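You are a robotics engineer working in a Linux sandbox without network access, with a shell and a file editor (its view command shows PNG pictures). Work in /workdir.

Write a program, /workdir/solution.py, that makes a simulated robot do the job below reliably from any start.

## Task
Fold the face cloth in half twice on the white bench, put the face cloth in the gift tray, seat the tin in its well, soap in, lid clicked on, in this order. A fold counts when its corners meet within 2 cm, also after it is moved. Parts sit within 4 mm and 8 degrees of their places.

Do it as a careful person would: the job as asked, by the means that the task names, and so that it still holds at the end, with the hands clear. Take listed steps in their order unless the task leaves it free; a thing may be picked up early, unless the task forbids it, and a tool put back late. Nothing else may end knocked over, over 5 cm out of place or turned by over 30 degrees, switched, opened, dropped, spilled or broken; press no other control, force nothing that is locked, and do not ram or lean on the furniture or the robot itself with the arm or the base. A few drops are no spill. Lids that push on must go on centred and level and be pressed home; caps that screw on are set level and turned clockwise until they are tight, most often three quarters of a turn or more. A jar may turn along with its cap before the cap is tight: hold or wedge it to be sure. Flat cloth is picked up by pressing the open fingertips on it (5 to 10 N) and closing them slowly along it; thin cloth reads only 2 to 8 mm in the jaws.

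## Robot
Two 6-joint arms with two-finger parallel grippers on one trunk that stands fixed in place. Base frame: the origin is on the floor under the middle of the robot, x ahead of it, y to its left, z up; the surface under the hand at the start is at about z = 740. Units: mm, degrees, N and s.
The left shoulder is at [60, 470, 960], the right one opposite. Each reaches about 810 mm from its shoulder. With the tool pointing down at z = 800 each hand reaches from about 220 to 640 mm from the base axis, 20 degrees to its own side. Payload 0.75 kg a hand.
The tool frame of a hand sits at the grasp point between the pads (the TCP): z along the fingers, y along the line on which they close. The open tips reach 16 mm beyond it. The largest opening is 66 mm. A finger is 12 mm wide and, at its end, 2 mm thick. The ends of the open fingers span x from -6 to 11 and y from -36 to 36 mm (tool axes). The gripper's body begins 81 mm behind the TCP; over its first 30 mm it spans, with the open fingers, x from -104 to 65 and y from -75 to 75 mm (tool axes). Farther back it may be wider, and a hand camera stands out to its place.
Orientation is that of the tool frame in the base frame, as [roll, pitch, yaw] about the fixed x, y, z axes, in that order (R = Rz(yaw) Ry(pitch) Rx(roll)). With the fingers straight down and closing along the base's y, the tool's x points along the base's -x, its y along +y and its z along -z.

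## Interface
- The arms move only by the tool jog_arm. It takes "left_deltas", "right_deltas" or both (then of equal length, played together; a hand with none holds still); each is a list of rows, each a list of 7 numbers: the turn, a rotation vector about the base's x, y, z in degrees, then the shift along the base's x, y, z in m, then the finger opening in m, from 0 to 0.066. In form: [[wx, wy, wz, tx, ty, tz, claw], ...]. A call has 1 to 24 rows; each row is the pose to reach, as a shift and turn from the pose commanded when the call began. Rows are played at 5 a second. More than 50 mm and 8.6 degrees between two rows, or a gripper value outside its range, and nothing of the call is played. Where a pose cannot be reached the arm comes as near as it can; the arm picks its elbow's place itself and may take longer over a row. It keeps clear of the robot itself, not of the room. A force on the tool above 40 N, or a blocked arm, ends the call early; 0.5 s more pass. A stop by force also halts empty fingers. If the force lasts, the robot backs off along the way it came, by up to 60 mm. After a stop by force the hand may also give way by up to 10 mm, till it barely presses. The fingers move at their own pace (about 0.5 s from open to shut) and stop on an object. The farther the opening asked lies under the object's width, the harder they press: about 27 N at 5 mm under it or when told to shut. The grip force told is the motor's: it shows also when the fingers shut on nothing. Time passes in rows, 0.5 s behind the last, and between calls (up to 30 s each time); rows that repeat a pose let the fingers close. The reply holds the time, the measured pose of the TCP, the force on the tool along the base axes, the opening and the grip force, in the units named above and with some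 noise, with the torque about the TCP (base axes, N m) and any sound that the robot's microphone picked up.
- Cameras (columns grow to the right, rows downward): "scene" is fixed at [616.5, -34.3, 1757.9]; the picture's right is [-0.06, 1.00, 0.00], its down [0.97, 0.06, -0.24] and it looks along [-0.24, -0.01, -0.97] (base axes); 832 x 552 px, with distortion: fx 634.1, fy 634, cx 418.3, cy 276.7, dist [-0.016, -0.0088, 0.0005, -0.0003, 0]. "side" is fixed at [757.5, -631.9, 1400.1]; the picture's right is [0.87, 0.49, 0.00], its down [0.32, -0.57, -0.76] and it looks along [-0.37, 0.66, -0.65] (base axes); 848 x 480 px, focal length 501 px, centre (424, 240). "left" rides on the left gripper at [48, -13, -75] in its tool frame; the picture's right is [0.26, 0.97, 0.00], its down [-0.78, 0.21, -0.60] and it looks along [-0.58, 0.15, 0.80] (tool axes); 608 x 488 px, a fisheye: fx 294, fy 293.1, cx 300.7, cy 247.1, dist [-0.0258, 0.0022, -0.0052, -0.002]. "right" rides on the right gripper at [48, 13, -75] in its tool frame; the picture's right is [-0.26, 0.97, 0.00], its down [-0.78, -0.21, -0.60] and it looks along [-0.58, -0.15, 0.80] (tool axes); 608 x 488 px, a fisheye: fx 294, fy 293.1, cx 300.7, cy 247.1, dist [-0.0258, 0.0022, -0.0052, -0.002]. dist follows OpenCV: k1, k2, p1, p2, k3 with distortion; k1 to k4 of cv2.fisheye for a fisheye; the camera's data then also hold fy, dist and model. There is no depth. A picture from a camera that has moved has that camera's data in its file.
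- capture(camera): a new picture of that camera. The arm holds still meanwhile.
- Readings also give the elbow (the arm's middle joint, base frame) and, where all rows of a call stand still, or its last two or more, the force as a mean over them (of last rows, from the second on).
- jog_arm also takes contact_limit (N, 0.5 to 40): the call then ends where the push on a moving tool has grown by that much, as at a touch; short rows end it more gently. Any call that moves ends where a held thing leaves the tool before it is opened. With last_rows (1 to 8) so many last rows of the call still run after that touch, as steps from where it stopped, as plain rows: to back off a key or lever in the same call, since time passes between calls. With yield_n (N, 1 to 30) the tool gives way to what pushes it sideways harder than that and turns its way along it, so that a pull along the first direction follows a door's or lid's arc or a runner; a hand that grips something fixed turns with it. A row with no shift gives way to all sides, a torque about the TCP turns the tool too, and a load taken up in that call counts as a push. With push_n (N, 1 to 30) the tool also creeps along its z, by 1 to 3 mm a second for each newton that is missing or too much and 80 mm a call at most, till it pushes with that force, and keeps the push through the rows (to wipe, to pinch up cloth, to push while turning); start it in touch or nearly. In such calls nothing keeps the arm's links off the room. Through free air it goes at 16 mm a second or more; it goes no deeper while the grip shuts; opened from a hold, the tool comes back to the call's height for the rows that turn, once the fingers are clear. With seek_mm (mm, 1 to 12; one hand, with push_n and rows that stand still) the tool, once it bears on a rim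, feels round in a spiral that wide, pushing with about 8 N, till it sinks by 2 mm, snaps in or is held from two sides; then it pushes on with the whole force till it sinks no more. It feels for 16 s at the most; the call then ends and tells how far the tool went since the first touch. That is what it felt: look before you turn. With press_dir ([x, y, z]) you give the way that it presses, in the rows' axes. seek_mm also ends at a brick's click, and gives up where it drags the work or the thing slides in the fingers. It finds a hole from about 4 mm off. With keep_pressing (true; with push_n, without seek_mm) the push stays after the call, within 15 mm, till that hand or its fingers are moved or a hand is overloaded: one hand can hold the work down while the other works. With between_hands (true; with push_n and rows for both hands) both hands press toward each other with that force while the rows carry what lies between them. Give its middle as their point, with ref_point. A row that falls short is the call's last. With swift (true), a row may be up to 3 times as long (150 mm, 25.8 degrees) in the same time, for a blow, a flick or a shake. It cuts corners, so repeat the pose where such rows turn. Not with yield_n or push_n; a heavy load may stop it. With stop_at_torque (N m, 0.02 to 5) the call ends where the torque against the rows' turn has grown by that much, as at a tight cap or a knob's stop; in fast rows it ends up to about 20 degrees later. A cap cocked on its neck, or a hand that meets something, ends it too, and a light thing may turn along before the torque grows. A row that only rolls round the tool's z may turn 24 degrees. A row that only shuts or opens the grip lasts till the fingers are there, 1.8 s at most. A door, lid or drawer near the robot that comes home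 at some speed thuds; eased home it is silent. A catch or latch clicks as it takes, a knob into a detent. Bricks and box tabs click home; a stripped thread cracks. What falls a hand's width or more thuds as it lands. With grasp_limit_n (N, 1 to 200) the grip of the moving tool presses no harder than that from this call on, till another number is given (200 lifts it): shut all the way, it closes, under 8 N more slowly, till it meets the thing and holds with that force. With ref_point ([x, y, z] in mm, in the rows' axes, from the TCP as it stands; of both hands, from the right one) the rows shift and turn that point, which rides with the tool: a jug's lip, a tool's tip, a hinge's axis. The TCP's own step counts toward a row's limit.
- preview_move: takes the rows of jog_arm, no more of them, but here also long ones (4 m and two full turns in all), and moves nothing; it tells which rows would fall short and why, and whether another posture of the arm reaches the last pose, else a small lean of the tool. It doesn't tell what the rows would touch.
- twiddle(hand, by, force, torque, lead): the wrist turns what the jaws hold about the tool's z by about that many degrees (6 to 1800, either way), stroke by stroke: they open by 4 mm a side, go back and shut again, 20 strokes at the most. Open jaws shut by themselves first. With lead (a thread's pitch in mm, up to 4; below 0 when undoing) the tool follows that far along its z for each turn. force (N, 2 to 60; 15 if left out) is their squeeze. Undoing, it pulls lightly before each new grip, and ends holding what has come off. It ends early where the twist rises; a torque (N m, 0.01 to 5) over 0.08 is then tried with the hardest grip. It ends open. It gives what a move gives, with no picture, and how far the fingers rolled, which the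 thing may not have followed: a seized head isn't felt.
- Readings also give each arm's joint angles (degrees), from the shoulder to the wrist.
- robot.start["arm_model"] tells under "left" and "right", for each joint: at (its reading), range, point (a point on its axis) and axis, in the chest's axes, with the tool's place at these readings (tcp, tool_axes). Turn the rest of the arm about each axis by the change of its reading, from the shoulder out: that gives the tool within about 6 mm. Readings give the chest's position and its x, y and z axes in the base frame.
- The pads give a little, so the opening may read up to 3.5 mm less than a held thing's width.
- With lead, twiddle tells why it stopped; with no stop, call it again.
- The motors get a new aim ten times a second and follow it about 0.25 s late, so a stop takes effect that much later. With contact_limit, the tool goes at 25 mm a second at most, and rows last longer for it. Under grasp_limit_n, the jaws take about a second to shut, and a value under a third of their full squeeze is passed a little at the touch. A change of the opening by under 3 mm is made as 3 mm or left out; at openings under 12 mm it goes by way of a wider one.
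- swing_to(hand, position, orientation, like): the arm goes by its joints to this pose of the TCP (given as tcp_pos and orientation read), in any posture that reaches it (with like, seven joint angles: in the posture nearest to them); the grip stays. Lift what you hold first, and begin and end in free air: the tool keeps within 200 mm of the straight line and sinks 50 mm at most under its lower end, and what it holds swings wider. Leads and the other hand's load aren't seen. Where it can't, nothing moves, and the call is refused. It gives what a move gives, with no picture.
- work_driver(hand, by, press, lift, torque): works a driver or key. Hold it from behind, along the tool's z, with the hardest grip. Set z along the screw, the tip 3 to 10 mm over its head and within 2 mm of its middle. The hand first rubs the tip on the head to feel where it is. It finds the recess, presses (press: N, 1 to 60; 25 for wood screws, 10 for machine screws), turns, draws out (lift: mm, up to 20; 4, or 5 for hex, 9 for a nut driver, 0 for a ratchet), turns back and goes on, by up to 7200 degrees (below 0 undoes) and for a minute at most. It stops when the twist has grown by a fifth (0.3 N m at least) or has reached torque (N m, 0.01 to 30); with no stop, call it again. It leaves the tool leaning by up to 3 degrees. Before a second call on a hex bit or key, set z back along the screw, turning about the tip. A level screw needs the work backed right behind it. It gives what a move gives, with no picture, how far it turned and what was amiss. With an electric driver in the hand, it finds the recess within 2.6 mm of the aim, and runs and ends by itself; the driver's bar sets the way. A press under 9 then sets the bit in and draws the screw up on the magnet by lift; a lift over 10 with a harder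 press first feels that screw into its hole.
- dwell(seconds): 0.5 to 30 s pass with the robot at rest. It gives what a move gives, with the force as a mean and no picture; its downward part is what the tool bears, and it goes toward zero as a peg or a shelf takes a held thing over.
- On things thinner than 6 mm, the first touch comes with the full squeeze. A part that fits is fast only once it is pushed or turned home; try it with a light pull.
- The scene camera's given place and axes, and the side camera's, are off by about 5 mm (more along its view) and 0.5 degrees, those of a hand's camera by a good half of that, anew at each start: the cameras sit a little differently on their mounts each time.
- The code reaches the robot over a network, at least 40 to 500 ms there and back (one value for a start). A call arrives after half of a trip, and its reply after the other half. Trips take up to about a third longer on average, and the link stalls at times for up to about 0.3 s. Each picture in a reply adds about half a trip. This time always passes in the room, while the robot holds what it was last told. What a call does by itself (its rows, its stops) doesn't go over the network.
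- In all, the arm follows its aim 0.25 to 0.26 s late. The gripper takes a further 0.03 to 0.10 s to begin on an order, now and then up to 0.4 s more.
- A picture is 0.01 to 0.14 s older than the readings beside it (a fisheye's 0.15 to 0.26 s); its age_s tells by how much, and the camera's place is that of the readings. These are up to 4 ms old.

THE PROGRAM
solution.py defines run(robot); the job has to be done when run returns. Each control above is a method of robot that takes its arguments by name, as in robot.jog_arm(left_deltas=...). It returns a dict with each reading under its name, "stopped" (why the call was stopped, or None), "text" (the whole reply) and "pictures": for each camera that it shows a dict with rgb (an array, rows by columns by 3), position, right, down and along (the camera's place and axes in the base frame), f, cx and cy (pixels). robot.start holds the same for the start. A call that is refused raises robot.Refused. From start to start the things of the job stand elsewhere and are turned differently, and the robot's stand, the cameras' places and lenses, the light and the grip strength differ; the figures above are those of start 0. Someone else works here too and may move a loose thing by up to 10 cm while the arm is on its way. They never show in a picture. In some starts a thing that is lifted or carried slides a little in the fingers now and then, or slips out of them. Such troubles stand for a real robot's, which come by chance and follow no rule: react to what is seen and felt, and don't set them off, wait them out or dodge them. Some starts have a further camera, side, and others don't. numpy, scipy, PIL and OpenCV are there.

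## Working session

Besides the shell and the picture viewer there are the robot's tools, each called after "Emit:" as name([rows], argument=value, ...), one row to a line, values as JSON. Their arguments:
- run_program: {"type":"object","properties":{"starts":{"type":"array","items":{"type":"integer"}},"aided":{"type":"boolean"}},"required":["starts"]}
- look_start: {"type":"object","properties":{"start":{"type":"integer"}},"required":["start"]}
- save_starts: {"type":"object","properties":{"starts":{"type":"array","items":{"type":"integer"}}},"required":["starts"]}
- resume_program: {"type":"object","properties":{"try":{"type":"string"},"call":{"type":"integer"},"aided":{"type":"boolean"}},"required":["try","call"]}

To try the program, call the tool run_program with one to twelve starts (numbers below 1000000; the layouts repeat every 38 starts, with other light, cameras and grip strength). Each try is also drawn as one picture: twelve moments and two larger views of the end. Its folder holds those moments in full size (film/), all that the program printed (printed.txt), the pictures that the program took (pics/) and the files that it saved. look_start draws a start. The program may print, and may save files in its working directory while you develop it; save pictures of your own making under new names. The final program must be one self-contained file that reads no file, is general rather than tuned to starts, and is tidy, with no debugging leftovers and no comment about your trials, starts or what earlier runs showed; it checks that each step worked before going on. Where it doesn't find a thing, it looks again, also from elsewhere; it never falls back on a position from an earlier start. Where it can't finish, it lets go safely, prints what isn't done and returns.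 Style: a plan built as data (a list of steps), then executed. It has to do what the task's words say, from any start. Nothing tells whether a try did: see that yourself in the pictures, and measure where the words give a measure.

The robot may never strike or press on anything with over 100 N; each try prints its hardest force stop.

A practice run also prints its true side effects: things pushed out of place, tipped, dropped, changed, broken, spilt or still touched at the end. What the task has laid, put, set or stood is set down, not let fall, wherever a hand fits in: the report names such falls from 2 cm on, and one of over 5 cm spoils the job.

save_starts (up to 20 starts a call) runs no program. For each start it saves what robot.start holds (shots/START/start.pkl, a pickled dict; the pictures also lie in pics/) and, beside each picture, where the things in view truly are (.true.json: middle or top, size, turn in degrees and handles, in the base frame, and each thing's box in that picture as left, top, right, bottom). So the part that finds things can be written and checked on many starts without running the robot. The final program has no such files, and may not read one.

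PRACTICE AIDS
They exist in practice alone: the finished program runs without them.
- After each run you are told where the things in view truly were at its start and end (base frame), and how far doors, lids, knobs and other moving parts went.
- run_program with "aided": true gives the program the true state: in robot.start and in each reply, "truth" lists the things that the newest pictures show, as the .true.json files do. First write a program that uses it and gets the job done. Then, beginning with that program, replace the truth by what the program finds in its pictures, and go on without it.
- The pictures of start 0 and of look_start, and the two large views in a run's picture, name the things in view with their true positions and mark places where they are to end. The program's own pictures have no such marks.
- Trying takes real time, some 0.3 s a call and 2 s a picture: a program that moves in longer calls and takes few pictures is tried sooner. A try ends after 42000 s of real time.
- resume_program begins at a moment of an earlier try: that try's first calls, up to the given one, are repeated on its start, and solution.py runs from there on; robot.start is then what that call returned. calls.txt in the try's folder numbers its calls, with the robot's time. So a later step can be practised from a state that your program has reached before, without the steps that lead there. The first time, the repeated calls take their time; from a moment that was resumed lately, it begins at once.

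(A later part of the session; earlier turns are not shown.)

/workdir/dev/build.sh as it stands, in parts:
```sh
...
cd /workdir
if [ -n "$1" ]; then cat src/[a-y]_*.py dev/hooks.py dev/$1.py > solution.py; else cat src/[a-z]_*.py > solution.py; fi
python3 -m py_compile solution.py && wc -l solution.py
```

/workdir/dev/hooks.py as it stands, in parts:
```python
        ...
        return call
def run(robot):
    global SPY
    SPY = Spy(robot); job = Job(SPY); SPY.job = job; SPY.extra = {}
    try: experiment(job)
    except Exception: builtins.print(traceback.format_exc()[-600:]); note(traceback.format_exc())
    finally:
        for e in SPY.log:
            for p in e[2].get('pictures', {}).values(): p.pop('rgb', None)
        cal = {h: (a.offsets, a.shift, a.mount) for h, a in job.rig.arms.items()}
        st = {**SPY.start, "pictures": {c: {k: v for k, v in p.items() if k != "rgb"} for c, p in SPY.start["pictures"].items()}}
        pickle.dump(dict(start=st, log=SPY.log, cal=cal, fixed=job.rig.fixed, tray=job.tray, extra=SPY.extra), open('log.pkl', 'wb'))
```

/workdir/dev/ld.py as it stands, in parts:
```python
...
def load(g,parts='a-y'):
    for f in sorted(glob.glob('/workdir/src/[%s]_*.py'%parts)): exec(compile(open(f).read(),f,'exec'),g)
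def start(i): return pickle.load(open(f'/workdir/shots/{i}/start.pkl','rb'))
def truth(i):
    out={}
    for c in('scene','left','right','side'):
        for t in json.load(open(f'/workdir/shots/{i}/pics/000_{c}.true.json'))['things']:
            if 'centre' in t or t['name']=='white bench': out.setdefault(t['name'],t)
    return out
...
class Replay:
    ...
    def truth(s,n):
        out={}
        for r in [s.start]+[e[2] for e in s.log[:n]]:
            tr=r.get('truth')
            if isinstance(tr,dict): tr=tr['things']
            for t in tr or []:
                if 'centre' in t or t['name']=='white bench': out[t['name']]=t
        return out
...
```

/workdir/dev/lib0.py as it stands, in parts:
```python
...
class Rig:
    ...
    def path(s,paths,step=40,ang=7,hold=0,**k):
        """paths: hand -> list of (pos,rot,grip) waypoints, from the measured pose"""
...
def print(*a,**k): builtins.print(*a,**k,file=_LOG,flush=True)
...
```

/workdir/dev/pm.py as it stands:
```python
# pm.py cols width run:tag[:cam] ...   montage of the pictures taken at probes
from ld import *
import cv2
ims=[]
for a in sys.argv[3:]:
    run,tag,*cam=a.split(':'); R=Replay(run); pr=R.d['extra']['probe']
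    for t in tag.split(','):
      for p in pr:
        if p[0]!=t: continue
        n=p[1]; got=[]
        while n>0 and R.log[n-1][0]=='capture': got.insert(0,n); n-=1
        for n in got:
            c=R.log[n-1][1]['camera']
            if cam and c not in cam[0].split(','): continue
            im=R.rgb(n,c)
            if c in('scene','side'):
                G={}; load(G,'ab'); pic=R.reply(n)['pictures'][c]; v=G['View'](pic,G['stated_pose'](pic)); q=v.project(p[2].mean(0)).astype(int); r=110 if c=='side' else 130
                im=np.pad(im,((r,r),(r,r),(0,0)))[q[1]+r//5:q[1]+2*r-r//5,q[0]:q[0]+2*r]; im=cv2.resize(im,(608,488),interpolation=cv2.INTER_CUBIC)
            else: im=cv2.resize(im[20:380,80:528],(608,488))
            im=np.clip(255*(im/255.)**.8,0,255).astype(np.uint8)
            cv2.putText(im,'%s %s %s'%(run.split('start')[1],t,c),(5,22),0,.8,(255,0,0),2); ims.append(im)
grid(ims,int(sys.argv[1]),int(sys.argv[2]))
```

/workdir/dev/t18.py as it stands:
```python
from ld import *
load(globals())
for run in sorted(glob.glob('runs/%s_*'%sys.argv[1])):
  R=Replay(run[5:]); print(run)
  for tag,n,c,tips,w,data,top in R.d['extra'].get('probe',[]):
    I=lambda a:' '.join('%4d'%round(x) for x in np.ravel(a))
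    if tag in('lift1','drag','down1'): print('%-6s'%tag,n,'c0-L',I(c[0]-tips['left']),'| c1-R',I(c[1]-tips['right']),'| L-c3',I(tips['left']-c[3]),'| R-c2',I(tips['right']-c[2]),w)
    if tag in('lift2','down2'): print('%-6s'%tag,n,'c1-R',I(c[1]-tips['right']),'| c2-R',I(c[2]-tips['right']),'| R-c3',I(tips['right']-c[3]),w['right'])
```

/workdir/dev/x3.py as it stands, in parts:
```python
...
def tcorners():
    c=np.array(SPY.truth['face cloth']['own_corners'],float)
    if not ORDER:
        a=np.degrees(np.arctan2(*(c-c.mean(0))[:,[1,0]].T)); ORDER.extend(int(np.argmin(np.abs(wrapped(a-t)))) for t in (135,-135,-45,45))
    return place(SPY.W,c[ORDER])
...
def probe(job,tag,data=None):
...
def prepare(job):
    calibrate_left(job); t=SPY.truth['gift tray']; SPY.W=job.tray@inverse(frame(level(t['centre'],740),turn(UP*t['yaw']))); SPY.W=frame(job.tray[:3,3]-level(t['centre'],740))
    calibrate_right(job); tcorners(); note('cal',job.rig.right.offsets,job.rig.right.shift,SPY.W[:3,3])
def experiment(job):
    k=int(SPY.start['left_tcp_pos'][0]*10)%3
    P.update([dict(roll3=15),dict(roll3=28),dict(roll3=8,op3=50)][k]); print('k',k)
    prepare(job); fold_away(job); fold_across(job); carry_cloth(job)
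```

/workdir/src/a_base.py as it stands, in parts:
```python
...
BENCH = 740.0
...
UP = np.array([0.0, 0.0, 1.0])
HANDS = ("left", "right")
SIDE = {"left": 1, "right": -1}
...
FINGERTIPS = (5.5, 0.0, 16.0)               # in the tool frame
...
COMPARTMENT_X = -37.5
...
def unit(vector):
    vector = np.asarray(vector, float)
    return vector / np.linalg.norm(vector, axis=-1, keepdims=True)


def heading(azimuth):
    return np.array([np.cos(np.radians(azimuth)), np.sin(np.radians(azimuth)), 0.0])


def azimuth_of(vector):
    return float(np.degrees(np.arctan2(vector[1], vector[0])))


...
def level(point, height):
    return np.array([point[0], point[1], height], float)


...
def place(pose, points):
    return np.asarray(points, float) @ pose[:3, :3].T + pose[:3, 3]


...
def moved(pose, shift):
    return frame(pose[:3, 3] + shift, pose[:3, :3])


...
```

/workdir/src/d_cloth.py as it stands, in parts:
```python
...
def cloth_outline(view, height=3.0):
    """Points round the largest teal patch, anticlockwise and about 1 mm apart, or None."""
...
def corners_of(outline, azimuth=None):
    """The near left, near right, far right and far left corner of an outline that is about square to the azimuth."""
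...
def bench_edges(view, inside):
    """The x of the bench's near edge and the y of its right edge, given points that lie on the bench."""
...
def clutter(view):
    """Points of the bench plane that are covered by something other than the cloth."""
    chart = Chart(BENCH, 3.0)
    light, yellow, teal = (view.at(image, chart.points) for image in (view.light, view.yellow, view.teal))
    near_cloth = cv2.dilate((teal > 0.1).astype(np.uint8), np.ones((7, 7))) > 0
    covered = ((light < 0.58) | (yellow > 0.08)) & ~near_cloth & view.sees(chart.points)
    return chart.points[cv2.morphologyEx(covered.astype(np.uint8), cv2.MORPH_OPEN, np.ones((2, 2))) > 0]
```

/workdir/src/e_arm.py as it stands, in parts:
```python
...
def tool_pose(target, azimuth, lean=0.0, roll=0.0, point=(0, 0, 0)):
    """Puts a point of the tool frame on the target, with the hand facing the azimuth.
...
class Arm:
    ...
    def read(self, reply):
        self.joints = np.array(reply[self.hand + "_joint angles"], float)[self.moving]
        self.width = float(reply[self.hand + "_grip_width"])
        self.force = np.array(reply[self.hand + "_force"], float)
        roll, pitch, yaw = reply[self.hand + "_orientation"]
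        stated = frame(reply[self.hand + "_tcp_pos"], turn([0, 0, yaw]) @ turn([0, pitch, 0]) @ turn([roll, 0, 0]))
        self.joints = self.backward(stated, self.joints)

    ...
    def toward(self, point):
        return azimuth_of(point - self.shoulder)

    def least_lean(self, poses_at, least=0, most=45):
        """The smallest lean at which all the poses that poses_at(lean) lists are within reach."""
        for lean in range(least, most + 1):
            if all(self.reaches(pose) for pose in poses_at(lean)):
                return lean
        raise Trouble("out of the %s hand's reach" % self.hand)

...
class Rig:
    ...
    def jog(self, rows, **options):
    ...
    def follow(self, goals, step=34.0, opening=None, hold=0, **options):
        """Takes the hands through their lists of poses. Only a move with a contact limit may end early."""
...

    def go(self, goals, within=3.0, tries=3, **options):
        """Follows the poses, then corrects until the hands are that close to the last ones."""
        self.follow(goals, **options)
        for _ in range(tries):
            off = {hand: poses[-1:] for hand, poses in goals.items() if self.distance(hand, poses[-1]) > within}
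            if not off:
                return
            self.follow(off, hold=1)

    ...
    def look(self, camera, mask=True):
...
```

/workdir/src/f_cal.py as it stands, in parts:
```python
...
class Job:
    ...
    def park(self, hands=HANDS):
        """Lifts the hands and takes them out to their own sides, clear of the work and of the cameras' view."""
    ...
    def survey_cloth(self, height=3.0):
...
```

View /workdir/dev/img/a.png

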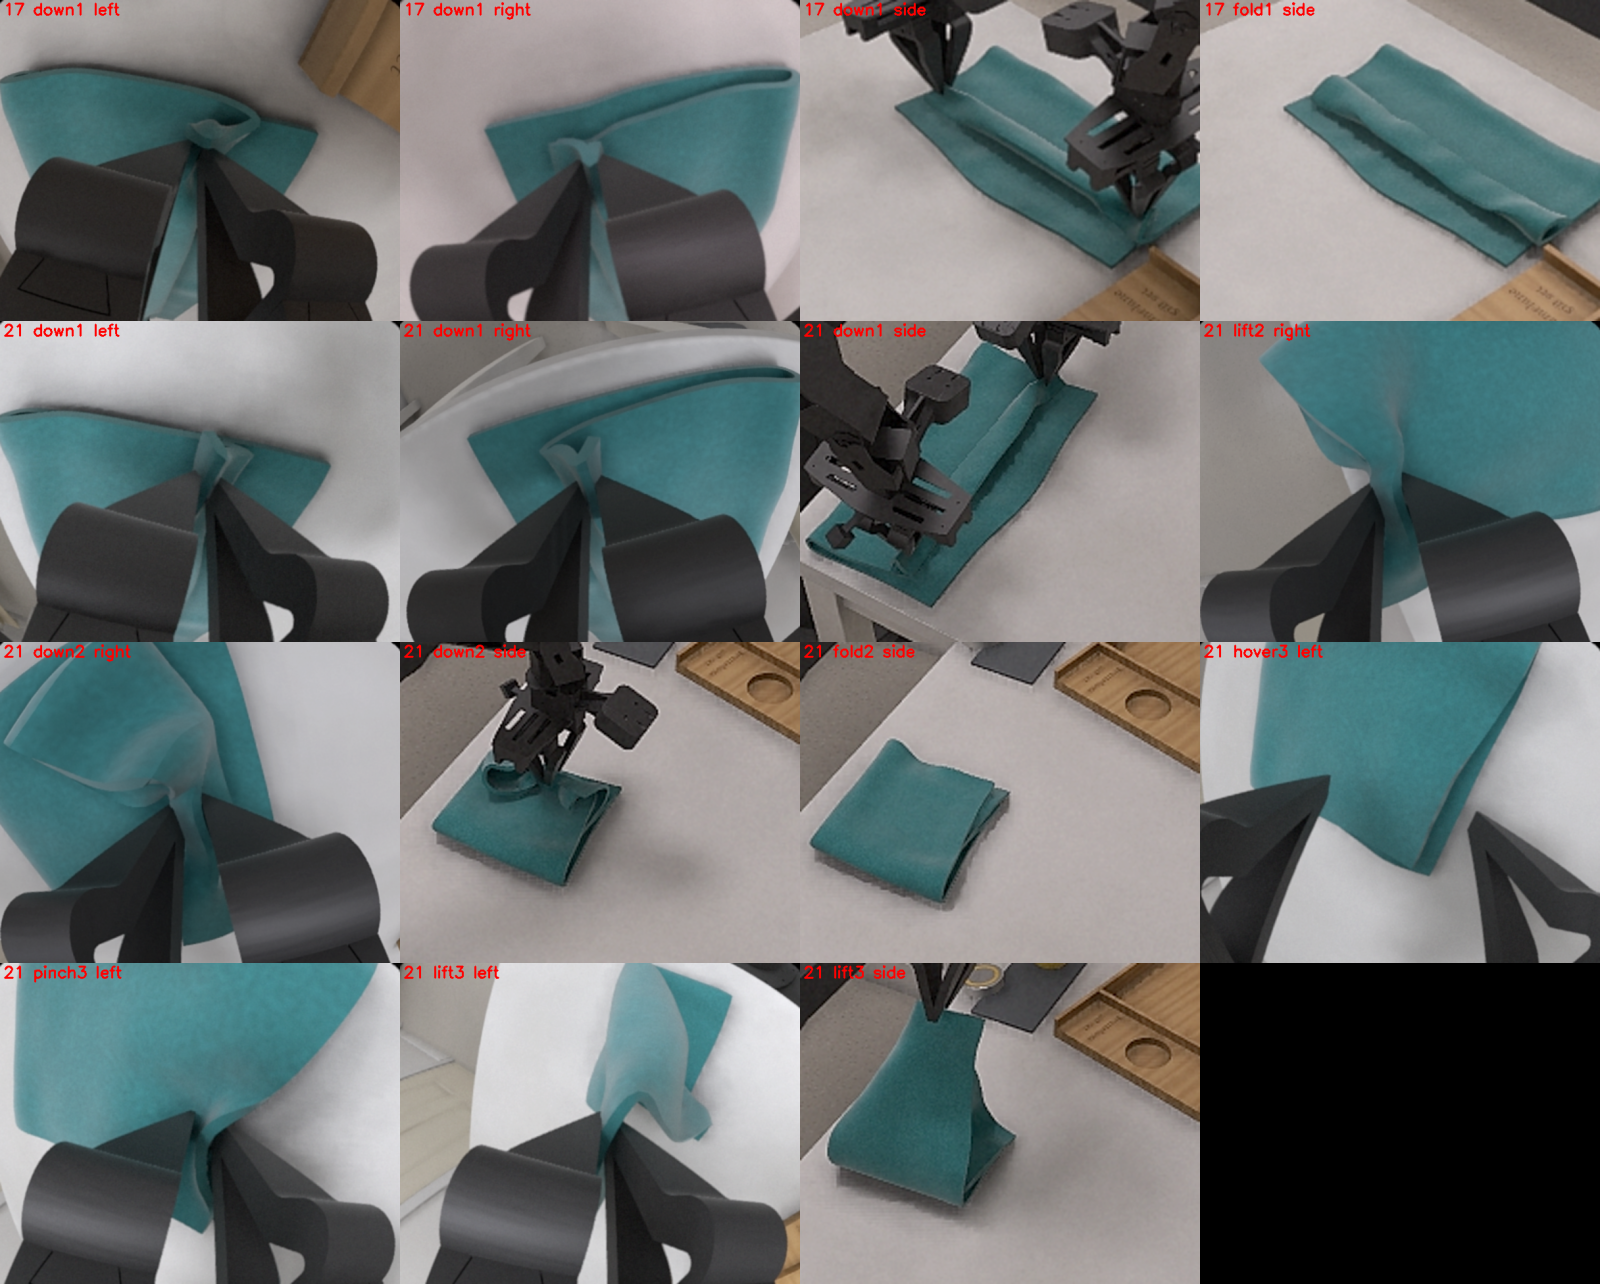

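```bash
cd /workdir
python3 - <<'EOF'
import sys; sys.path.insert(0,'dev')
from ld import *
sig={tuple(int(x) for x in truth(i)['face cloth']['centre'][:2]):i for i in range(38)}
s=open('dev/hooks.py').read()
s=s.replace("def run(robot):","LAYOUTS=%r\ndef layout():\n    c=[t for t in (SPY.start['truth']['things'] if isinstance(SPY.start['truth'],dict) else SPY.start['truth']) if t['name']=='face cloth'][0]['centre']\n    return LAYOUTS[min(LAYOUTS,key=lambda k:abs(k[0]-c[0])+abs(k[1]-c[1]))]\ndef run(robot):"%sig)
s=s.replace("builtins.print(traceback.format_exc()[-600:])","builtins.print(traceback.format_exc().split('\\n')[-2][-200:])")
open('dev/hooks.py','w').write(s)
s=open('src/e_arm.py').read()
s=s.replace("within=3.0, tries=3","within=3.0, tries=5")
open('src/e_arm.py','w').write(s)
EOF
cat > src/g_fold.py <<'EOF'


# ---------------------------------------------------------------- folding

P = dict(op1=40, out1=10, roll1=3, back1=36, low1=14, rel1=26, sweep1=5, side1=6, op2=50, out2=8, roll2=6, gx2=68, back2=52, low2=22, rel2=30, sweep2=5,
         op3=64, out3=6, gx3=65, roll3=12, push3=8)
LAYER = 4.5


def edge_point(outline, point, outward):
    """Where the outline ends in that direction, on the line through the point."""
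    band = outline[np.abs((outline - point) @ np.cross(UP, outward)) < 6]
    return level(point + outward * np.max((band - point) @ outward), BENCH) if len(band) else level(point, BENCH)


def reaching(arm, point, azimuth, least=0, roll=0.0):
    """The most upright pose within reach that has the fingertips on the point."""
    def pose(lean):
        return tool_pose(point, azimuth, lean, roll, FINGERTIPS)
    return pose(arm.least_lean(lambda lean: [pose(lean)], least))


def pinch(job, grips, opening, layers, push=6):
    """Lowers the open fingers onto the cloth, presses and closes them along it."""
    rig = job.rig
    rig.go({hand: [moved(pose, UP * (LAYER * layers + 16) - 4 * heading(rig.arms[hand].toward(pose[:3, 3])))]
            for hand, pose in grips.items()}, within=2, opening=opening, hold=1)
    for hand, pose in grips.items():
        arm, press = rig.arms[hand], dict(push_n=push, press_dir=[0, 0, -1])
        rig.follow({hand: [moved(arm.pose, UP * (pose[2, 3] + layers - arm.pose[2, 3]))]}, step=6)
        for _ in range(4):
            height = arm.pose[2, 3]
            rig.grip([hand], opening, 3, **press)
            if height - arm.pose[2, 3] < 2 and arm.force[2] > push - 1:
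                break
        rig.jog({hand: [[0.0] * 6 + [share * opening / 1000] for share in (1, 0.8, 0.6, 0.4, 0)]}, grasp_limit_n=200, **press)


def fold_away(job):
    """The first fold: both hands take the near corners, draw the cloth within reach and lay them on the far ones."""
    rig = job.rig
    outline = job.survey_cloth()
    corners = corners_of(outline)
    near_edge, right_edge = bench_edges(job.scene, outline)
    things = clutter(job.scene)
    things = things[(np.abs(things[:, 0] - near_edge - 130) < 110) & (things[:, 1] > outline[:, 1].mean())]
    left_limit = max(min(20, things[:, 1].min(initial=1e3) - 30), right_edge + 320)
    far_limit = max(near_edge + 190, 460)
    azimuth = azimuth_of(corners[0] - corners[1]) - 90
    ahead, grips = heading(azimuth), {}
    for hand, corner in zip(HANDS, corners):
        point = edge_point(outline, corner - SIDE[hand] * heading(azimuth + 90) * 20, -ahead) + ahead * (P["op1"] / 2 - P["out1"])
        grips[hand] = reaching(rig.arms[hand], point, azimuth - 90 * SIDE[hand], 10, SIDE[hand] * P["roll1"])
    rig.follow({hand: [moved(grips[hand], UP * 110)] for hand in HANDS}, opening=P["op1"])
    pinch(job, grips, P["op1"], 1)
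    rig.follow({hand: [moved(grips[hand], UP * 45)] for hand in HANDS}, step=15)
    probe(job, "lift1")
    span = np.linalg.norm(corners[0] - corners[1]) - 40

    def hem(middle, azimuth):
        return {hand: reaching(rig.arms[hand], middle + SIDE[hand] * heading(azimuth + 90) * span / 2,
                               azimuth - 90 * SIDE[hand], 10) for hand in HANDS}

    def both(stations):
        return {hand: [station[hand] for station in stations] for hand in HANDS}

    start_x = max(near_edge - 10, min(corners[:2, 0].mean(), far_limit - 290))
    rig.follow(both([hem(np.array([start_x, left_limit - 151, BENCH + 30]), 0),
                     hem(np.array([far_limit - 226, left_limit - 151, BENCH + 125]), 0)]), step=20, hold=1)
    far = corners_of(cloth_outline(rig.look("scene")), 0)[2:]
    azimuth = azimuth_of(far[1] - far[0]) - 90
    ahead = heading(azimuth)
    goal = level(far.mean(0), BENCH + P["low1"]) - ahead * P["back1"] + heading(azimuth + 90) * P["side1"]
    probe(job, "drag", far)
    arc = [hem(goal - ahead * back + UP * height, azimuth) for back, height in ((150, 95), (100, 60), (50, 22), (20, 6), (0, 0))]
    rig.go(both(arc), within=2.5, step=20, hold=1)
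    probe(job, "down1", arc[-1])
    rig.grip(HANDS, P["rel1"])
    rig.follow(both([hem(goal + ahead * P["sweep1"] + UP * 25, azimuth), hem(goal + UP * 90, azimuth)]), step=20)


def fold_across(job):
    """The second fold: the right hand takes the middle of the right edge and lays it on the left one."""
    rig, arm = job.rig, job.rig.right
    outline = job.survey_cloth(6.0)
    corners = corners_of(outline)
    probe(job, "fold1", corners)
    across = unit(corners[3] - corners[2])
    azimuth = azimuth_of(across) - 90
    ahead = heading(azimuth)
    point = edge_point(outline, corners[2] - ahead * P["gx2"], -across) + across * (P["op2"] / 2 - P["out2"])
    goal = edge_point(outline, corners[3] - ahead * P["gx2"], across) - across * P["back2"] + UP * P["low2"]
    grip = reaching(arm, point, azimuth, 0, P["roll2"])
    rig.follow({"right": [moved(grip, UP * 90)]}, opening=P["op2"])
    pinch(job, {"right": grip}, P["op2"], 2, 7)
    rig.follow({"right": [moved(grip, UP * 40)]}, step=15)
    probe(job, "lift2")
    length = (goal - point) @ across
    arc = [reaching(arm, goal - across * length * share + UP * height, azimuth)
           for share, height in ((0.92, 50), (0.75, 90), (0.55, 85), (0.35, 45), (0.15, 12), (0, 0))]
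    rig.go({"right": arc}, within=2.5, step=20, hold=1)
    probe(job, "down2", {"right": arc[-1]})
    rig.grip(["right"], P["rel2"])
    rig.follow({"right": [reaching(arm, goal + across * P["sweep2"] + UP * 25, azimuth),
                          reaching(arm, goal + UP * 90 - across * 40, azimuth)]}, step=20)


def carry_cloth(job):
    """The left hand takes all layers at the open side and lays the cloth into the tray's compartment."""
    rig, arm = job.rig, job.rig.left
    outline = job.survey_cloth(10.0)
    corners = corners_of(outline)
    probe(job, "fold2", corners)
    azimuth = azimuth_of(corners[3] - corners[0])
    ahead, across = heading(azimuth), heading(azimuth + 90)
    half = P["op3"] / 2 * np.array([np.cos(np.radians(P["roll3"])), np.sin(np.radians(P["roll3"]))])
    point = edge_point(outline, corners[3] - ahead * P["gx3"], across) - across * (half[0] - P["out3"]) + UP * half[1]
    offset = (point - corners.mean(0)) @ ahead
    yaw = azimuth_of(job.tray[:3, 0]) + 90

    def route(lean):
        stations = [(point, azimuth, P["roll3"]), (point + UP * 60 - across * 10, azimuth, P["roll3"]),
                    (point + UP * 170 - across * 30, azimuth, P["roll3"])]
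        stations += [(place(job.tray, (COMPARTMENT_X - along, offset, height)), yaw, P["roll3"])
                     for along, height in ((-50, 175), (-30, 130), (0, 90), (25, 55), (40, 30), (45, 20))]
        return [tool_pose(at, facing, lean, -roll, FINGERTIPS) for at, facing, roll in stations]

    grip, *path = route(arm.least_lean(route))
    rig.follow({"left": [moved(grip, UP * 90)]}, opening=P["op3"])
    pinch(job, {"left": grip}, P["op3"], 4, P["push3"])
    probe(job, "pinch3")
    rig.follow({"left": path[:2]}, step=15)
    probe(job, "lift3")
    rig.follow({"left": path[2:3]}, step=25, hold=1)
    probe(job, "over3")
    rig.follow({"left": path[3:]}, step=15, hold=1)
    probe(job, "down3")
    rig.grip(["left"], 40)
    rig.follow({"left": [moved(path[-1], UP * 30 + heading(yaw + 90) * 10), moved(path[-1], UP * 100)]}, step=20)
    job.park()
    probe(job, "carried")
EOF
python3 - <<'EOF'
s=open('/workdir/dev/x3.py').read()
s=s[:s.index('def experiment')]+'''def experiment(job):
    V={0:{},2:dict(op1=32,out1=7,back1=31),5:dict(roll3=6),9:dict(op1=32,out1=7,back1=31,roll3=6),15:dict(roll3=17),17:{},21:dict(roll3=0,out3=-20),31:dict(op1=32,out1=7,back1=31,roll3=17)}[layout()]
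    P.update(V); print(V)
    prepare(job); fold_away(job); fold_across(job); carry_cloth(job)
'''
open('/workdir/dev/x3.py','w').write(s)
EOF
dev/build.sh x3
```

```text
1046 solution.py
```

Emit:
run_program(starts=[0,2,5,9,15,17,21,31], aided=true)

```text
start 0: the program ran to its end; ended at 134 s after 85 calls; force stops 0; side effects: none; picture: runs/010_start0/film.png
truly, at the start (base frame, mm): face cloth middle [528.0, -172.0, 743.0], its own corners [[333.0, -66.0, 743.0], [420.0, -355.0, 743.0], [712.0, -274.0, 743.0], [626.0, 15.0, 743.0]], 100% lying open; white bench top [680.0, 190.0, 740.0], turned -90.0 degrees; gift tray top [572.0, 247.0, 745.0], turned -95.0 degrees; gift tray middle [569.0, 210.0, 754.0], turned -95.0 degrees; soap tin middle [330.0, 313.0, 760.0], turned -129.0 degrees; round soap middle [366.0, 205.0, 758.0], turned 90.0 degrees; soap tin lid middle [318.0, 130.0, 752.0], turned -172.0 degrees; tin board middle [366.0, 205.0, 743.0], turned -90.0 degrees; folded yellow t-shirt middle [504.0, 556.0, 775.0], turned -89.0 degrees
truly, at the end (base frame, mm): face cloth middle [568.0, 259.0, 760.0], its own corners [[635.0, 325.0, 754.0], [643.0, 302.0, 755.0], [654.0, 300.0, 761.0], [632.0, 346.0, 748.0]], 28% lying open; white bench top [680.0, 190.0, 740.0], turned -90.0 degrees; gift tray top [572.0, 247.0, 745.0], turned -95.0 degrees; gift tray middle [569.0, 210.0, 754.0], turned -95.0 degrees; soap tin middle [330.0, 313.0, 760.0], turned -129.0 degrees; round soap middle [366.0, 205.0, 758.0], turned 90.0 degrees; soap tin lid middle [318.0, 130.0, 752.0], turned -172.0 degrees; folded yellow t-shirt middle [504.0, 556.0, 775.0], turned -89.0 degrees; folded yellow t-shirt middle [521.0,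 561.0, 755.0], turned -91.0 degrees; shirt board middle [510.0, 560.0, 743.0], turned -90.0 degrees; tin board middle [366.0, 205.0, 743.0], turned -90.0 degrees
{}
fold1 | -12 -2 11 | -9 15 11 | top 758
fold2 | -11 -1 6 | 2 -25 7 | 12 -28 16 | top 778
carried | 3 -21 6 | 11 -44 7 | 22 -46 13 | top 787

start 2: the program ran to its end; ended at 156 s after 83 calls; force stops 0; side effects: none; picture: runs/010_start2/film.png
truly, at the start (base frame, mm): face cloth middle [535.0, -55.0, 743.0], its own corners [[354.0, 73.0, 743.0], [406.0, -224.0, 743.0], [706.0, -178.0, 743.0], [654.0, 119.0, 743.0]], 100% lying open; white bench top [680.0, 290.0, 740.0], turned -90.0 degrees; gift tray top [560.0, 337.0, 745.0], turned -95.0 degrees; gift tray middle [557.0, 300.0, 754.0], turned -95.0 degrees; soap tin middle [366.0, 395.0, 760.0], turned 90.0 degrees; round soap middle [366.0, 305.0, 758.0], turned 90.0 degrees; soap tin lid middle [340.0, 192.0, 752.0], turned 126.0 degrees; tin board middle [366.0, 305.0, 743.0], turned -90.0 degrees; folded yellow t-shirt middle [503.0, 656.0, 775.0], turned -89.0 degrees; folded yellow t-shirt middle [520.0, 661.0, 755.0], turned -91.0 degrees; shirt board middle [510.0, 660.0, 743.0], turned -90.0 degrees
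truly, at the end (base frame, mm): face cloth middle [559.0, 349.0, 762.0], its own corners [[617.0, 418.0, 765.0], [618.0, 399.0, 768.0], [642.0, 396.0, 762.0], [603.0, 441.0, 773.0]], 27% lying open; white bench top [680.0, 290.0, 740.0], turned -90.0 degrees; gift tray top [560.0, 337.0, 745.0], turned -95.0 degrees; gift tray middle [557.0, 300.0, 754.0], turned -95.0 degrees; soap tin middle [366.0, 395.0, 760.0], turned 90.0 degrees; round soap middle [366.0, 305.0, 758.0], turned 90.0 degrees; soap tin lid middle [340.0, 192.0, 752.0], turned 126.0 degrees; tin board middle [366.0, 305.0, 743.0], turned -90.0 degrees; folded yellow t-shirt middle [503.0, 656.0, 775.0], turned -89.0 degrees; folded yellow t-shirt middle [520.0, 661.0, 755.0], turned -91.0 degrees; shirt board middle [510.0, 660.0, 743.0], turned -90.0 degrees
{'op1': 32, 'out1': 7, 'back1': 31}
fold1 | -19 -2 11 | -25 18 17 | top 761
fold2 | -16 -3 6 | -11 -26 16 | 12 -29 15 | top 786
carried | 14 -23 -8 | 15 -42 -5 | 39 -45 -11 | top 792

start 5: the program ran to its end; ended at 128 s after 89 calls; force stops 0; side effects: none; picture: runs/010_start5/film.png
truly, at the start (base frame, mm): face cloth middle [569.0, -114.0, 743.0], its own corners [[411.0, 41.0, 743.0], [414.0, -261.0, 743.0], [718.0, -263.0, 743.0], [714.0, 39.0, 743.0]], 100% lying open; white bench top [730.0, 290.0, 740.0], turned -90.0 degrees; gift tray top [622.0, 327.0, 745.0], turned -88.0 degrees; gift tray middle [623.0, 290.0, 754.0], turned -88.0 degrees; soap tin middle [409.0, 383.0, 760.0], turned 87.0 degrees; round soap middle [404.0, 293.0, 758.0], turned 87.0 degrees; soap tin lid middle [399.0, 203.0, 752.0], turned 87.0 degrees; tin board middle [404.0, 293.0, 743.0], turned -93.0 degrees
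truly, at the end (base frame, mm): face cloth middle [620.0, 347.0, 759.0], its own corners [[674.0, 426.0, 771.0], [690.0, 397.0, 754.0], [694.0, 393.0, 762.0], [666.0, 433.0, 753.0]], 28% lying open; white bench top [730.0, 290.0, 740.0], turned -90.0 degrees; gift tray top [622.0, 327.0, 745.0], turned -88.0 degrees; gift tray middle [623.0, 290.0, 754.0], turned -88.0 degrees; soap tin middle [409.0, 383.0, 760.0], turned 87.0 degrees; round soap middle [404.0, 293.0, 758.0], turned 87.0 degrees; soap tin lid middle [399.0, 203.0, 752.0], turned 87.0 degrees; tin board middle [404.0, 293.0, 743.0], turned -93.0 degrees; folded yellow t-shirt middle [553.0, 656.0, 775.0], turned -89.0 degrees; folded yellow t-shirt middle [570.0, 661.0, 755.0], turned -91.0 degrees; shirt board middle [560.0, 660.0, 743.0], turned -90.0 degrees
{'roll3': 6}
fold1 | -22 3 9 | -5 20 12 | top 762
fold2 | -20 1 8 | 2 -31 8 | -1 -37 19 | top 778
carried | 8 -7 18 | 24 -36 1 | 28 -40 9 | top 786

start 9: the program ran to its end; ended at 143 s after 84 calls; force stops 0; side effects: none; picture: runs/010_start9/film.png
truly, at the start (base frame, mm): face cloth middle [456.0, -69.0, 743.0], its own corners [[299.0, 87.0, 743.0], [300.0, -215.0, 743.0], [604.0, -219.0, 743.0], [602.0, 83.0, 743.0]], 100% lying open; white bench top [630.0, 290.0, 740.0], turned -90.0 degrees; gift tray top [520.0, 356.0, 745.0], turned -91.0 degrees; gift tray middle [519.0, 318.0, 754.0], turned -91.0 degrees; soap tin middle [289.0, 445.0, 759.0], turned -29.0 degrees; round soap middle [316.0, 305.0, 758.0], turned 90.0 degrees; soap tin lid middle [274.0, 185.0, 751.0], turned -123.0 degrees; tin board middle [316.0, 305.0, 743.0], turned -90.0 degrees; folded yellow t-shirt middle [453.0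, 656.0, 775.0], turned -89.0 degrees; folded yellow t-shirt middle [470.0, 661.0, 755.0], turned -91.0 degrees; shirt board middle [460.0, 660.0, 743.0], turned -90.0 degrees
truly, at the end (base frame, mm): face cloth middle [523.0, 330.0, 761.0], its own corners [[574.0, 428.0, 748.0], [569.0, 417.0, 766.0], [603.0, 406.0, 751.0], [626.0, 241.0, 773.0]], 32% lying open; white bench top [630.0, 290.0, 740.0], turned -90.0 degrees; gift tray top [520.0, 356.0, 745.0], turned -91.0 degrees; gift tray middle [519.0, 318.0, 754.0], turned -91.0 degrees; soap tin middle [289.0, 445.0, 759.0], turned -29.0 degrees; round soap middle [316.0, 305.0, 758.0], turned 90.0 degrees; soap tin lid middle [274.0, 185.0, 751.0], turned -123.0 degrees; folded yellow t-shirt middle [453.0, 656.0, 775.0], turned -89.0 degrees; tin board middle [316.0, 305.0, 743.0], turned -90.0 degrees; folded yellow t-shirt middle [470.0, 661.0, 755.0], turned -91.0 degrees; shirt board middle [460.0, 660.0, 743.0], turned -90.0 degrees
{'op1': 32, 'out1': 7, 'back1': 31, 'roll3': 6}
fold1 | -36 -2 7 | -35 11 6 | top 763
fold2 | -36 -1 6 | -34 -18 12 | 2 -26 6 | top 783
carried | -52 187 -25 | -57 176 -7 | -23 165 -22 | top 790

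start 15: the program ran to its end; ended at 137 s after 87 calls; force stops 0; side effects: none; picture: runs/010_start15/film.png
truly, at the start (base frame, mm): face cloth middle [480.0, -226.0, 743.0], its own corners [[315.0, -78.0, 743.0], [332.0, -380.0, 743.0], [636.0, -368.0, 743.0], [618.0, -66.0, 743.0]], 100% lying open; white bench top [680.0, 190.0, 740.0], turned -90.0 degrees; gift tray top [572.0, 248.0, 745.0], turned -85.0 degrees; gift tray middle [575.0, 211.0, 754.0], turned -85.0 degrees; soap tin middle [332.0, 336.0, 760.0], turned -1.0 degrees; round soap middle [349.0, 231.0, 758.0], turned 88.0 degrees; soap tin lid middle [347.0, 141.0, 752.0], turned 88.0 degrees; tin board middle [349.0, 231.0, 743.0], turned -92.0 degrees; folded yellow t-shirt middle [503.0, 556.0, 775.0], turned -89.0 degrees; folded yellow t-shirt middle [520.0, 561.0, 755.0], turned -91.0 degrees
truly, at the end (base frame, mm): face cloth middle [579.0, 238.0, 760.0], its own corners [[618.0, 321.0, 754.0], [605.0, 301.0, 767.0], [638.0, 309.0, 756.0], [638.0, 329.0, 748.0]], 29% lying open; white bench top [680.0, 190.0, 740.0], turned -90.0 degrees; gift tray top [572.0, 249.0, 745.0], turned -85.0 degrees; gift tray middle [575.0, 211.0, 754.0], turned -85.0 degrees; soap tin middle [332.0, 336.0, 760.0], turned -1.0 degrees; round soap middle [349.0, 231.0, 758.0], turned 88.0 degrees; soap tin lid middle [347.0, 141.0, 752.0], turned 88.0 degrees; folded yellow t-shirt middle [503.0, 556.0, 775.0], turned -89.0 degrees; folded yellow t-shirt middle [520.0, 561.0, 755.0], turned -91.0 degrees; shirt board middle [510.0, 560.0, 743.0], turned -90.0 degrees; tin board middle [349.0, 231.0, 743.0], turned -92.0 degrees
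{'roll3': 17}
fold1 | -27 -6 10 | -37 14 12 | top 762
fold2 | -27 -4 9 | -39 -22 13 | -1 -25 7 | top 783
carried | -20 -8 6 | -33 -28 19 | 0 -20 8 | top 794

start 17: the program ran to its end; ended at 137 s after 88 calls; force stops 0; side effects: none; picture: runs/010_start17/film.png
truly, at the start (base frame, mm): face cloth middle [486.0, -248.0, 743.0], its own corners [[281.0, -165.0, 743.0], [399.0, -442.0, 743.0], [681.0, -328.0, 743.0], [562.0, -51.0, 743.0]], 100% lying open; white bench top [630.0, 140.0, 740.0], turned -90.0 degrees; gift tray top [530.0, 193.0, 745.0], turned -90.0 degrees; gift tray middle [530.0, 156.0, 754.0], turned -90.0 degrees; soap tin middle [291.0, 289.0, 760.0], turned -168.0 degrees; round soap middle [316.0, 155.0, 758.0], turned 90.0 degrees; soap tin lid middle [300.0, 79.0, 752.0], turned -33.0 degrees; tin board middle [316.0, 155.0, 743.0], turned -90.0 degrees; folded yellow t-shirt middle [454.0, 506.0, 775.0], turned -89.0 degrees; folded yellow t-shirt middle [471.0, 511.0, 755.0], turned -91.0 degrees; shirt board middle [460.0, 510.0, 743.0], turned -90.0 degrees
truly, at the end (base frame, mm): face cloth middle [521.0, 214.0, 759.0], its own corners [[585.0, 300.0, 771.0], [576.0, 271.0, 764.0], [599.0, 258.0, 761.0], [579.0, 298.0, 748.0]], 30% lying open; white bench top [630.0, 140.0, 740.0], turned -90.0 degrees; gift tray top [530.0, 193.0, 745.0], turned -90.0 degrees; gift tray middle [530.0, 156.0, 754.0], turned -90.0 degrees; soap tin middle [291.0, 289.0, 760.0], turned -168.0 degrees; round soap middle [316.0, 155.0, 758.0], turned 90.0 degrees; soap tin lid middle [300.0, 79.0, 752.0], turned -33.0 degrees; folded yellow t-shirt middle [454.0, 506.0, 775.0], turned -89.0 degrees; folded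 yellow t-shirt middle [471.0, 511.0, 755.0], turned -91.0 degrees; shirt board middle [460.0, 510.0, 743.0], turned -90.0 degrees; tin board middle [316.0, 155.0, 743.0], turned -90.0 degrees
{}
fold1 | -6 6 7 | -26 9 10 | top 761
fold2 | -5 1 7 | -16 -24 12 | 8 -34 13 | top 788
carried | 6 2 23 | -3 -27 16 | 20 -40 13 | top 803

start 21: the program ran to its end; ended at 105 s after 66 calls; force stops 0; side effects: none; picture: runs/010_start21/film.png
truly, at the start (base frame, mm): face cloth middle [504.0, -21.0, 743.0], its own corners [[371.0, 157.0, 743.0], [328.0, -142.0, 743.0], [628.0, -191.0, 743.0], [671.0, 108.0, 743.0]], 100% lying open; white bench top [680.0, 340.0, 740.0], turned -90.0 degrees; gift tray top [582.0, 378.0, 745.0], turned -105.0 degrees; gift tray middle [573.0, 342.0, 754.0], turned -105.0 degrees; soap tin middle [313.0, 427.0, 759.0], turned -143.0 degrees; round soap middle [361.0, 349.0, 758.0], turned 91.0 degrees; soap tin lid middle [306.0, 267.0, 751.0], turned -110.0 degrees; tin board middle [361.0, 349.0, 743.0], turned -89.0 degrees
truly, at the end (base frame, mm): face cloth middle [386.0, -60.0, 752.0], its own corners [[438.0, 26.0, 749.0], [451.0, 0.0, 756.0], [460.0, 1.0, 768.0], [454.0, 30.0, 743.0]], 30% lying open; white bench top [680.0, 340.0, 740.0], turned -90.0 degrees; gift tray top [582.0, 378.0, 745.0], turned -105.0 degrees; gift tray middle [573.0, 342.0, 754.0], turned -105.0 degrees; soap tin middle [313.0, 427.0, 759.0], turned -143.0 degrees; round soap middle [361.0, 349.0, 758.0], turned 91.0 degrees; soap tin lid middle [306.0, 267.0, 751.0], turned -110.0 degrees; tin board middle [361.0, 349.0, 743.0], turned -89.0 degrees; folded yellow t-shirt middle [503.0, 706.0, 775.0], turned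 -89.0 degrees; folded yellow t-shirt middle [520.0, 711.0, 755.0], turned -91.0 degrees; shirt board middle [510.0, 710.0, 743.0], turned -90.0 degrees
{'roll3': 0, 'out3': -20}
fold1 | -22 -2 10 | -5 22 12 | top 772
fold2 | -16 -4 6 | -3 -30 13 | 6 -29 25 | top 777
<run_path>.Trouble: out of the left hand's reach

start 31: the program ran to its end; ended at 150 s after 81 calls; force stops 0; side effects: none; picture: runs/010_start31/film.png
truly, at the start (base frame, mm): face cloth middle [434.0, -138.0, 743.0], its own corners [[293.0, 33.0, 743.0], [265.0, -268.0, 743.0], [566.0, -302.0, 743.0], [594.0, -1.0, 743.0]], 100% lying open; white bench top [630.0, 240.0, 740.0], turned -90.0 degrees; gift tray top [518.0, 281.0, 745.0], turned -93.0 degrees; gift tray middle [516.0, 243.0, 754.0], turned -93.0 degrees; soap tin middle [284.0, 339.0, 760.0], turned 95.0 degrees; round soap middle [307.0, 265.0, 758.0], turned 86.0 degrees; soap tin lid middle [301.0, 175.0, 752.0], turned 86.0 degrees; tin board middle [307.0, 265.0, 743.0], turned -94.0 degrees; folded yellow t-shirt middle [453.0, 606.0, 775.0], turned -89.0 degrees; folded yellow t-shirt middle [470.0, 611.0, 755.0], turned -91.0 degrees; shirt board middle [460.0, 610.0, 743.0], turned -90.0 degrees
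truly, at the end (base frame, mm): face cloth middle [509.0, 299.0, 759.0], its own corners [[567.0, 383.0, 761.0], [571.0, 362.0, 756.0], [592.0, 346.0, 757.0], [580.0, 381.0, 749.0]], 29% lying open; white bench top [630.0, 240.0, 740.0], turned -90.0 degrees; gift tray top [518.0, 281.0, 745.0], turned -93.0 degrees; gift tray middle [516.0, 243.0, 754.0], turned -93.0 degrees; soap tin middle [284.0, 339.0, 760.0], turned 95.0 degrees; round soap middle [307.0, 265.0, 758.0], turned 86.0 degrees; soap tin lid middle [301.0, 175.0, 752.0], turned 86.0 degrees; folded yellow t-shirt middle [453.0, 606.0, 775.0], turned -89.0 degrees; folded yellow t-shirt middle [470.0, 611.0, 755.0], turned -91.0 degrees; shirt board middle [460.0, 610.0, 743.0], turned -90.0 degrees; tin board middle [307.0, 265.0, 743.0], turned -94.0 degrees
{'op1': 32, 'out1': 7, 'back1': 31, 'roll3': 17}
fold1 | -21 3 12 | -19 13 18 | top 761
fold2 | -19 0 6 | -16 -11 11 | 2 -20 15 | top 785
carried | -13 2 12 | -9 -19 7 | 12 -35 8 | top 788
```

```bash
cd /workdir; cat > dev/t18.py <<'EOF'
from ld import *
load(globals())
tags=sys.argv[2].split(',')
I=lambda a:' '.join('%4d'%round(x) for x in np.ravel(a))
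for run in sorted(glob.glob('runs/%s_*'%sys.argv[1])):
  R=Replay(run[5:]); pr={p[0]:p for p in R.d['extra'].get('probe',[])}; o=[]
  for tag in tags:
    if tag not in pr: continue
    _,n,c,tips,w,data,top=pr[tag]
    if tag in('lift1','drag','down1'): o+=['c0-L'+I(c[0]-tips['left']),'c1-R'+I(c[1]-tips['right']),'L-c3'+I(tips['left']-c[3]),'R-c2'+I(tips['right']-c[2]),'w %.1f %.1f'%(w['left'],w['right'])]
    if tag=='down1': o+=['c3,c2 moved'+I((c-pr['drag'][2])[[3,2],:2])]
    if tag in('lift2','down2'): o+=['c1-R'+I(c[1]-tips['right']),'c2-R'+I(c[2]-tips['right']),'R-c3'+I(tips['right']-c[3]),'w %.1f'%w['right']]
    if tag=='fold1': o+=['=>'+I(c[0]-c[3]),I(c[1]-c[2])]
    if tag in('fold2','carried'): o+=['=>'+I(c[0]-c[3]),I(c[1]-c[3]),I(c[2]-c[3])]
    if tag in('pinch3','lift3','over3','down3'): o+=[I(c[k]-tips['left']) for k in (3,0,1,2)]+['w %.1f'%w['left']]
  print('%2s'%run.split('start')[1],*o,sep='|')
EOF
python3 dev/t18.py 010 down1,fold1; python3 dev/t18.py 010 down2,fold2; python3 dev/t18.py 010 pinch3,over3; python3 dev/pm.py 4 400 010_start0:down1,fold1,down2,fold2,pinch3,lift3,over3,down3,carried:left,right,side 010_start9:down1,fold1:left,right,side
```

```text
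 0|c0-L  -2    9   10|c1-R   0  -13    1|L-c3 -41  -18   11|R-c2 -42   26   11|w 3.9 5.5|c3,c2 moved   6    2    6    0|=> -12   -2   11|  -9   15   11
15|c0-L   2    4    1|c1-R   7  -13   -1|L-c3 -39  -17   12|R-c2 -68   18   10|w 2.2 4.5|c3,c2 moved   0    5   23    5|=> -27   -6   10| -37   14   12
17|c0-L   4   13    1|c1-R   4  -11    5|L-c3 -39  -16   12|R-c2 -53   17   10|w 3.3 3.6|c3,c2 moved   1    1   10    1|=>  -6    6    7| -26    9   10
 2|c0-L   3   12   -5|c1-R   4   -9    0|L-c3 -37  -14   11|R-c2 -46   27   11|w 4.0 4.4|c3,c2 moved   2    1    8   -2|=> -19   -2   11| -25   18   17
21|c0-L   0   12   -3|c1-R   3  -10    5|L-c3 -40  -12   11|R-c2 -39   29   11|w 3.4 3.8|c3,c2 moved   3   -1    0    0|=> -22   -2   10|  -5   22   12
31|c0-L   2   14   -3|c1-R  -2   -9    1|L-c3 -34  -15   12|R-c2 -38   25   10|w 2.5 3.2|c3,c2 moved   2    2    8    1|=> -21    3   12| -19   13   18
 5|c0-L   0   13    5|c1-R   4   -9    1|L-c3 -47  -11   10|R-c2 -41   26   11|w 3.5 4.0|c3,c2 moved   9   -1    0   -2|=> -22    3    9|  -5   20   12
 9|c0-L   1   15   -4|c1-R   2  -13   10|L-c3 -45  -15   13|R-c2 -49   27   10|w 3.4 3.0|c3,c2 moved  11    0   11   -1|=> -36   -2    7| -35   11    6
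 0|c1-R  60   20   19|c2-R  65  -24   20|R-c3 -61  -57   18|w 6.0|=> -11   -1    6|   2  -25    7|  12  -28   16
15|c1-R  32   12   21|c2-R  71  -12   16|R-c3 -72  -57   18|w 6.2|=> -27   -4    9| -39  -22   13|  -1  -25    7
17|c1-R  50   21   26|c2-R  62  -28   25|R-c3 -66  -63   19|w 6.3|=>  -5    1    7| -16  -24   12|   8  -34   13
 2|c1-R  53   18   18|c2-R  70  -25   22|R-c3 -65  -56   18|w 6.4|=> -16   -3    6| -11  -26   16|  12  -29   15
21|c1-R  59   23   15|c2-R  65  -21   22|R-c3 -66  -59   18|w 6.2|=> -16   -4    6|  -3  -30   13|   6  -29   25
31|c1-R  50   25   24|c2-R  61  -20   29|R-c3 -66  -54   20|w 6.8|=> -19    0    6| -16  -11   11|   2  -20   15
 5|c1-R  68   14   16|c2-R  51   -8   28|R-c3 -67  -55   18|w 6.5|=> -20    1    8|   2  -31    8|  -1  -37   19
 9|c1-R  40    9   29|c2-R  66  -27   29|R-c3 -71  -54   18|w 6.4|=> -36   -1    6| -34  -18   12|   2  -26    6
 0|  51   48   -7|  40   43    5|  63   27    8|  75   21   21|w 13.8|  59   36   -3|  52   26    4|  71    0   16|  74  -25   26|w 12.0
15|  61   34    5|  38   18   24|  26    4   17|  63    6   26|w 8.5|  35   52    5|  37   18   24|  25    4   16|  60    6   24|w 8.3
17|  49   46   -7|  41   46   -3|  46   18   21|  70   12   24|w 13.2|  48   48   -7|  40   47   -2|  50   10   20|  71  -15   18|w 11.1
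 2|  52   47   -8|  38   28   36|  52   19   22|  77   15   27|w 12.5|  44   49  -12|  39   30   26|  54    6   24|  75  -21   30|w 11.0
21
31|  45   49  -13|  36   43   12|  43   33   21|  67   21   28|w 15.1|   7   54  -32|  45   34   13|  52   19   24|  74    1   19|w 13.7
 5|  45   48   -9|  27   40   24|  65   17   18|  63   10   25|w 13.8|  31   54   -7|  30   38   22|  60   24   12|  66    8   16|w 11.5
 9|  64   49  -13|  24   24   -2|  25    2   24|  62    8   29|w 11.4|  89  -79 -150|  29   20   -1|  27   -1   22|  60  -22   25|w 10.9
```

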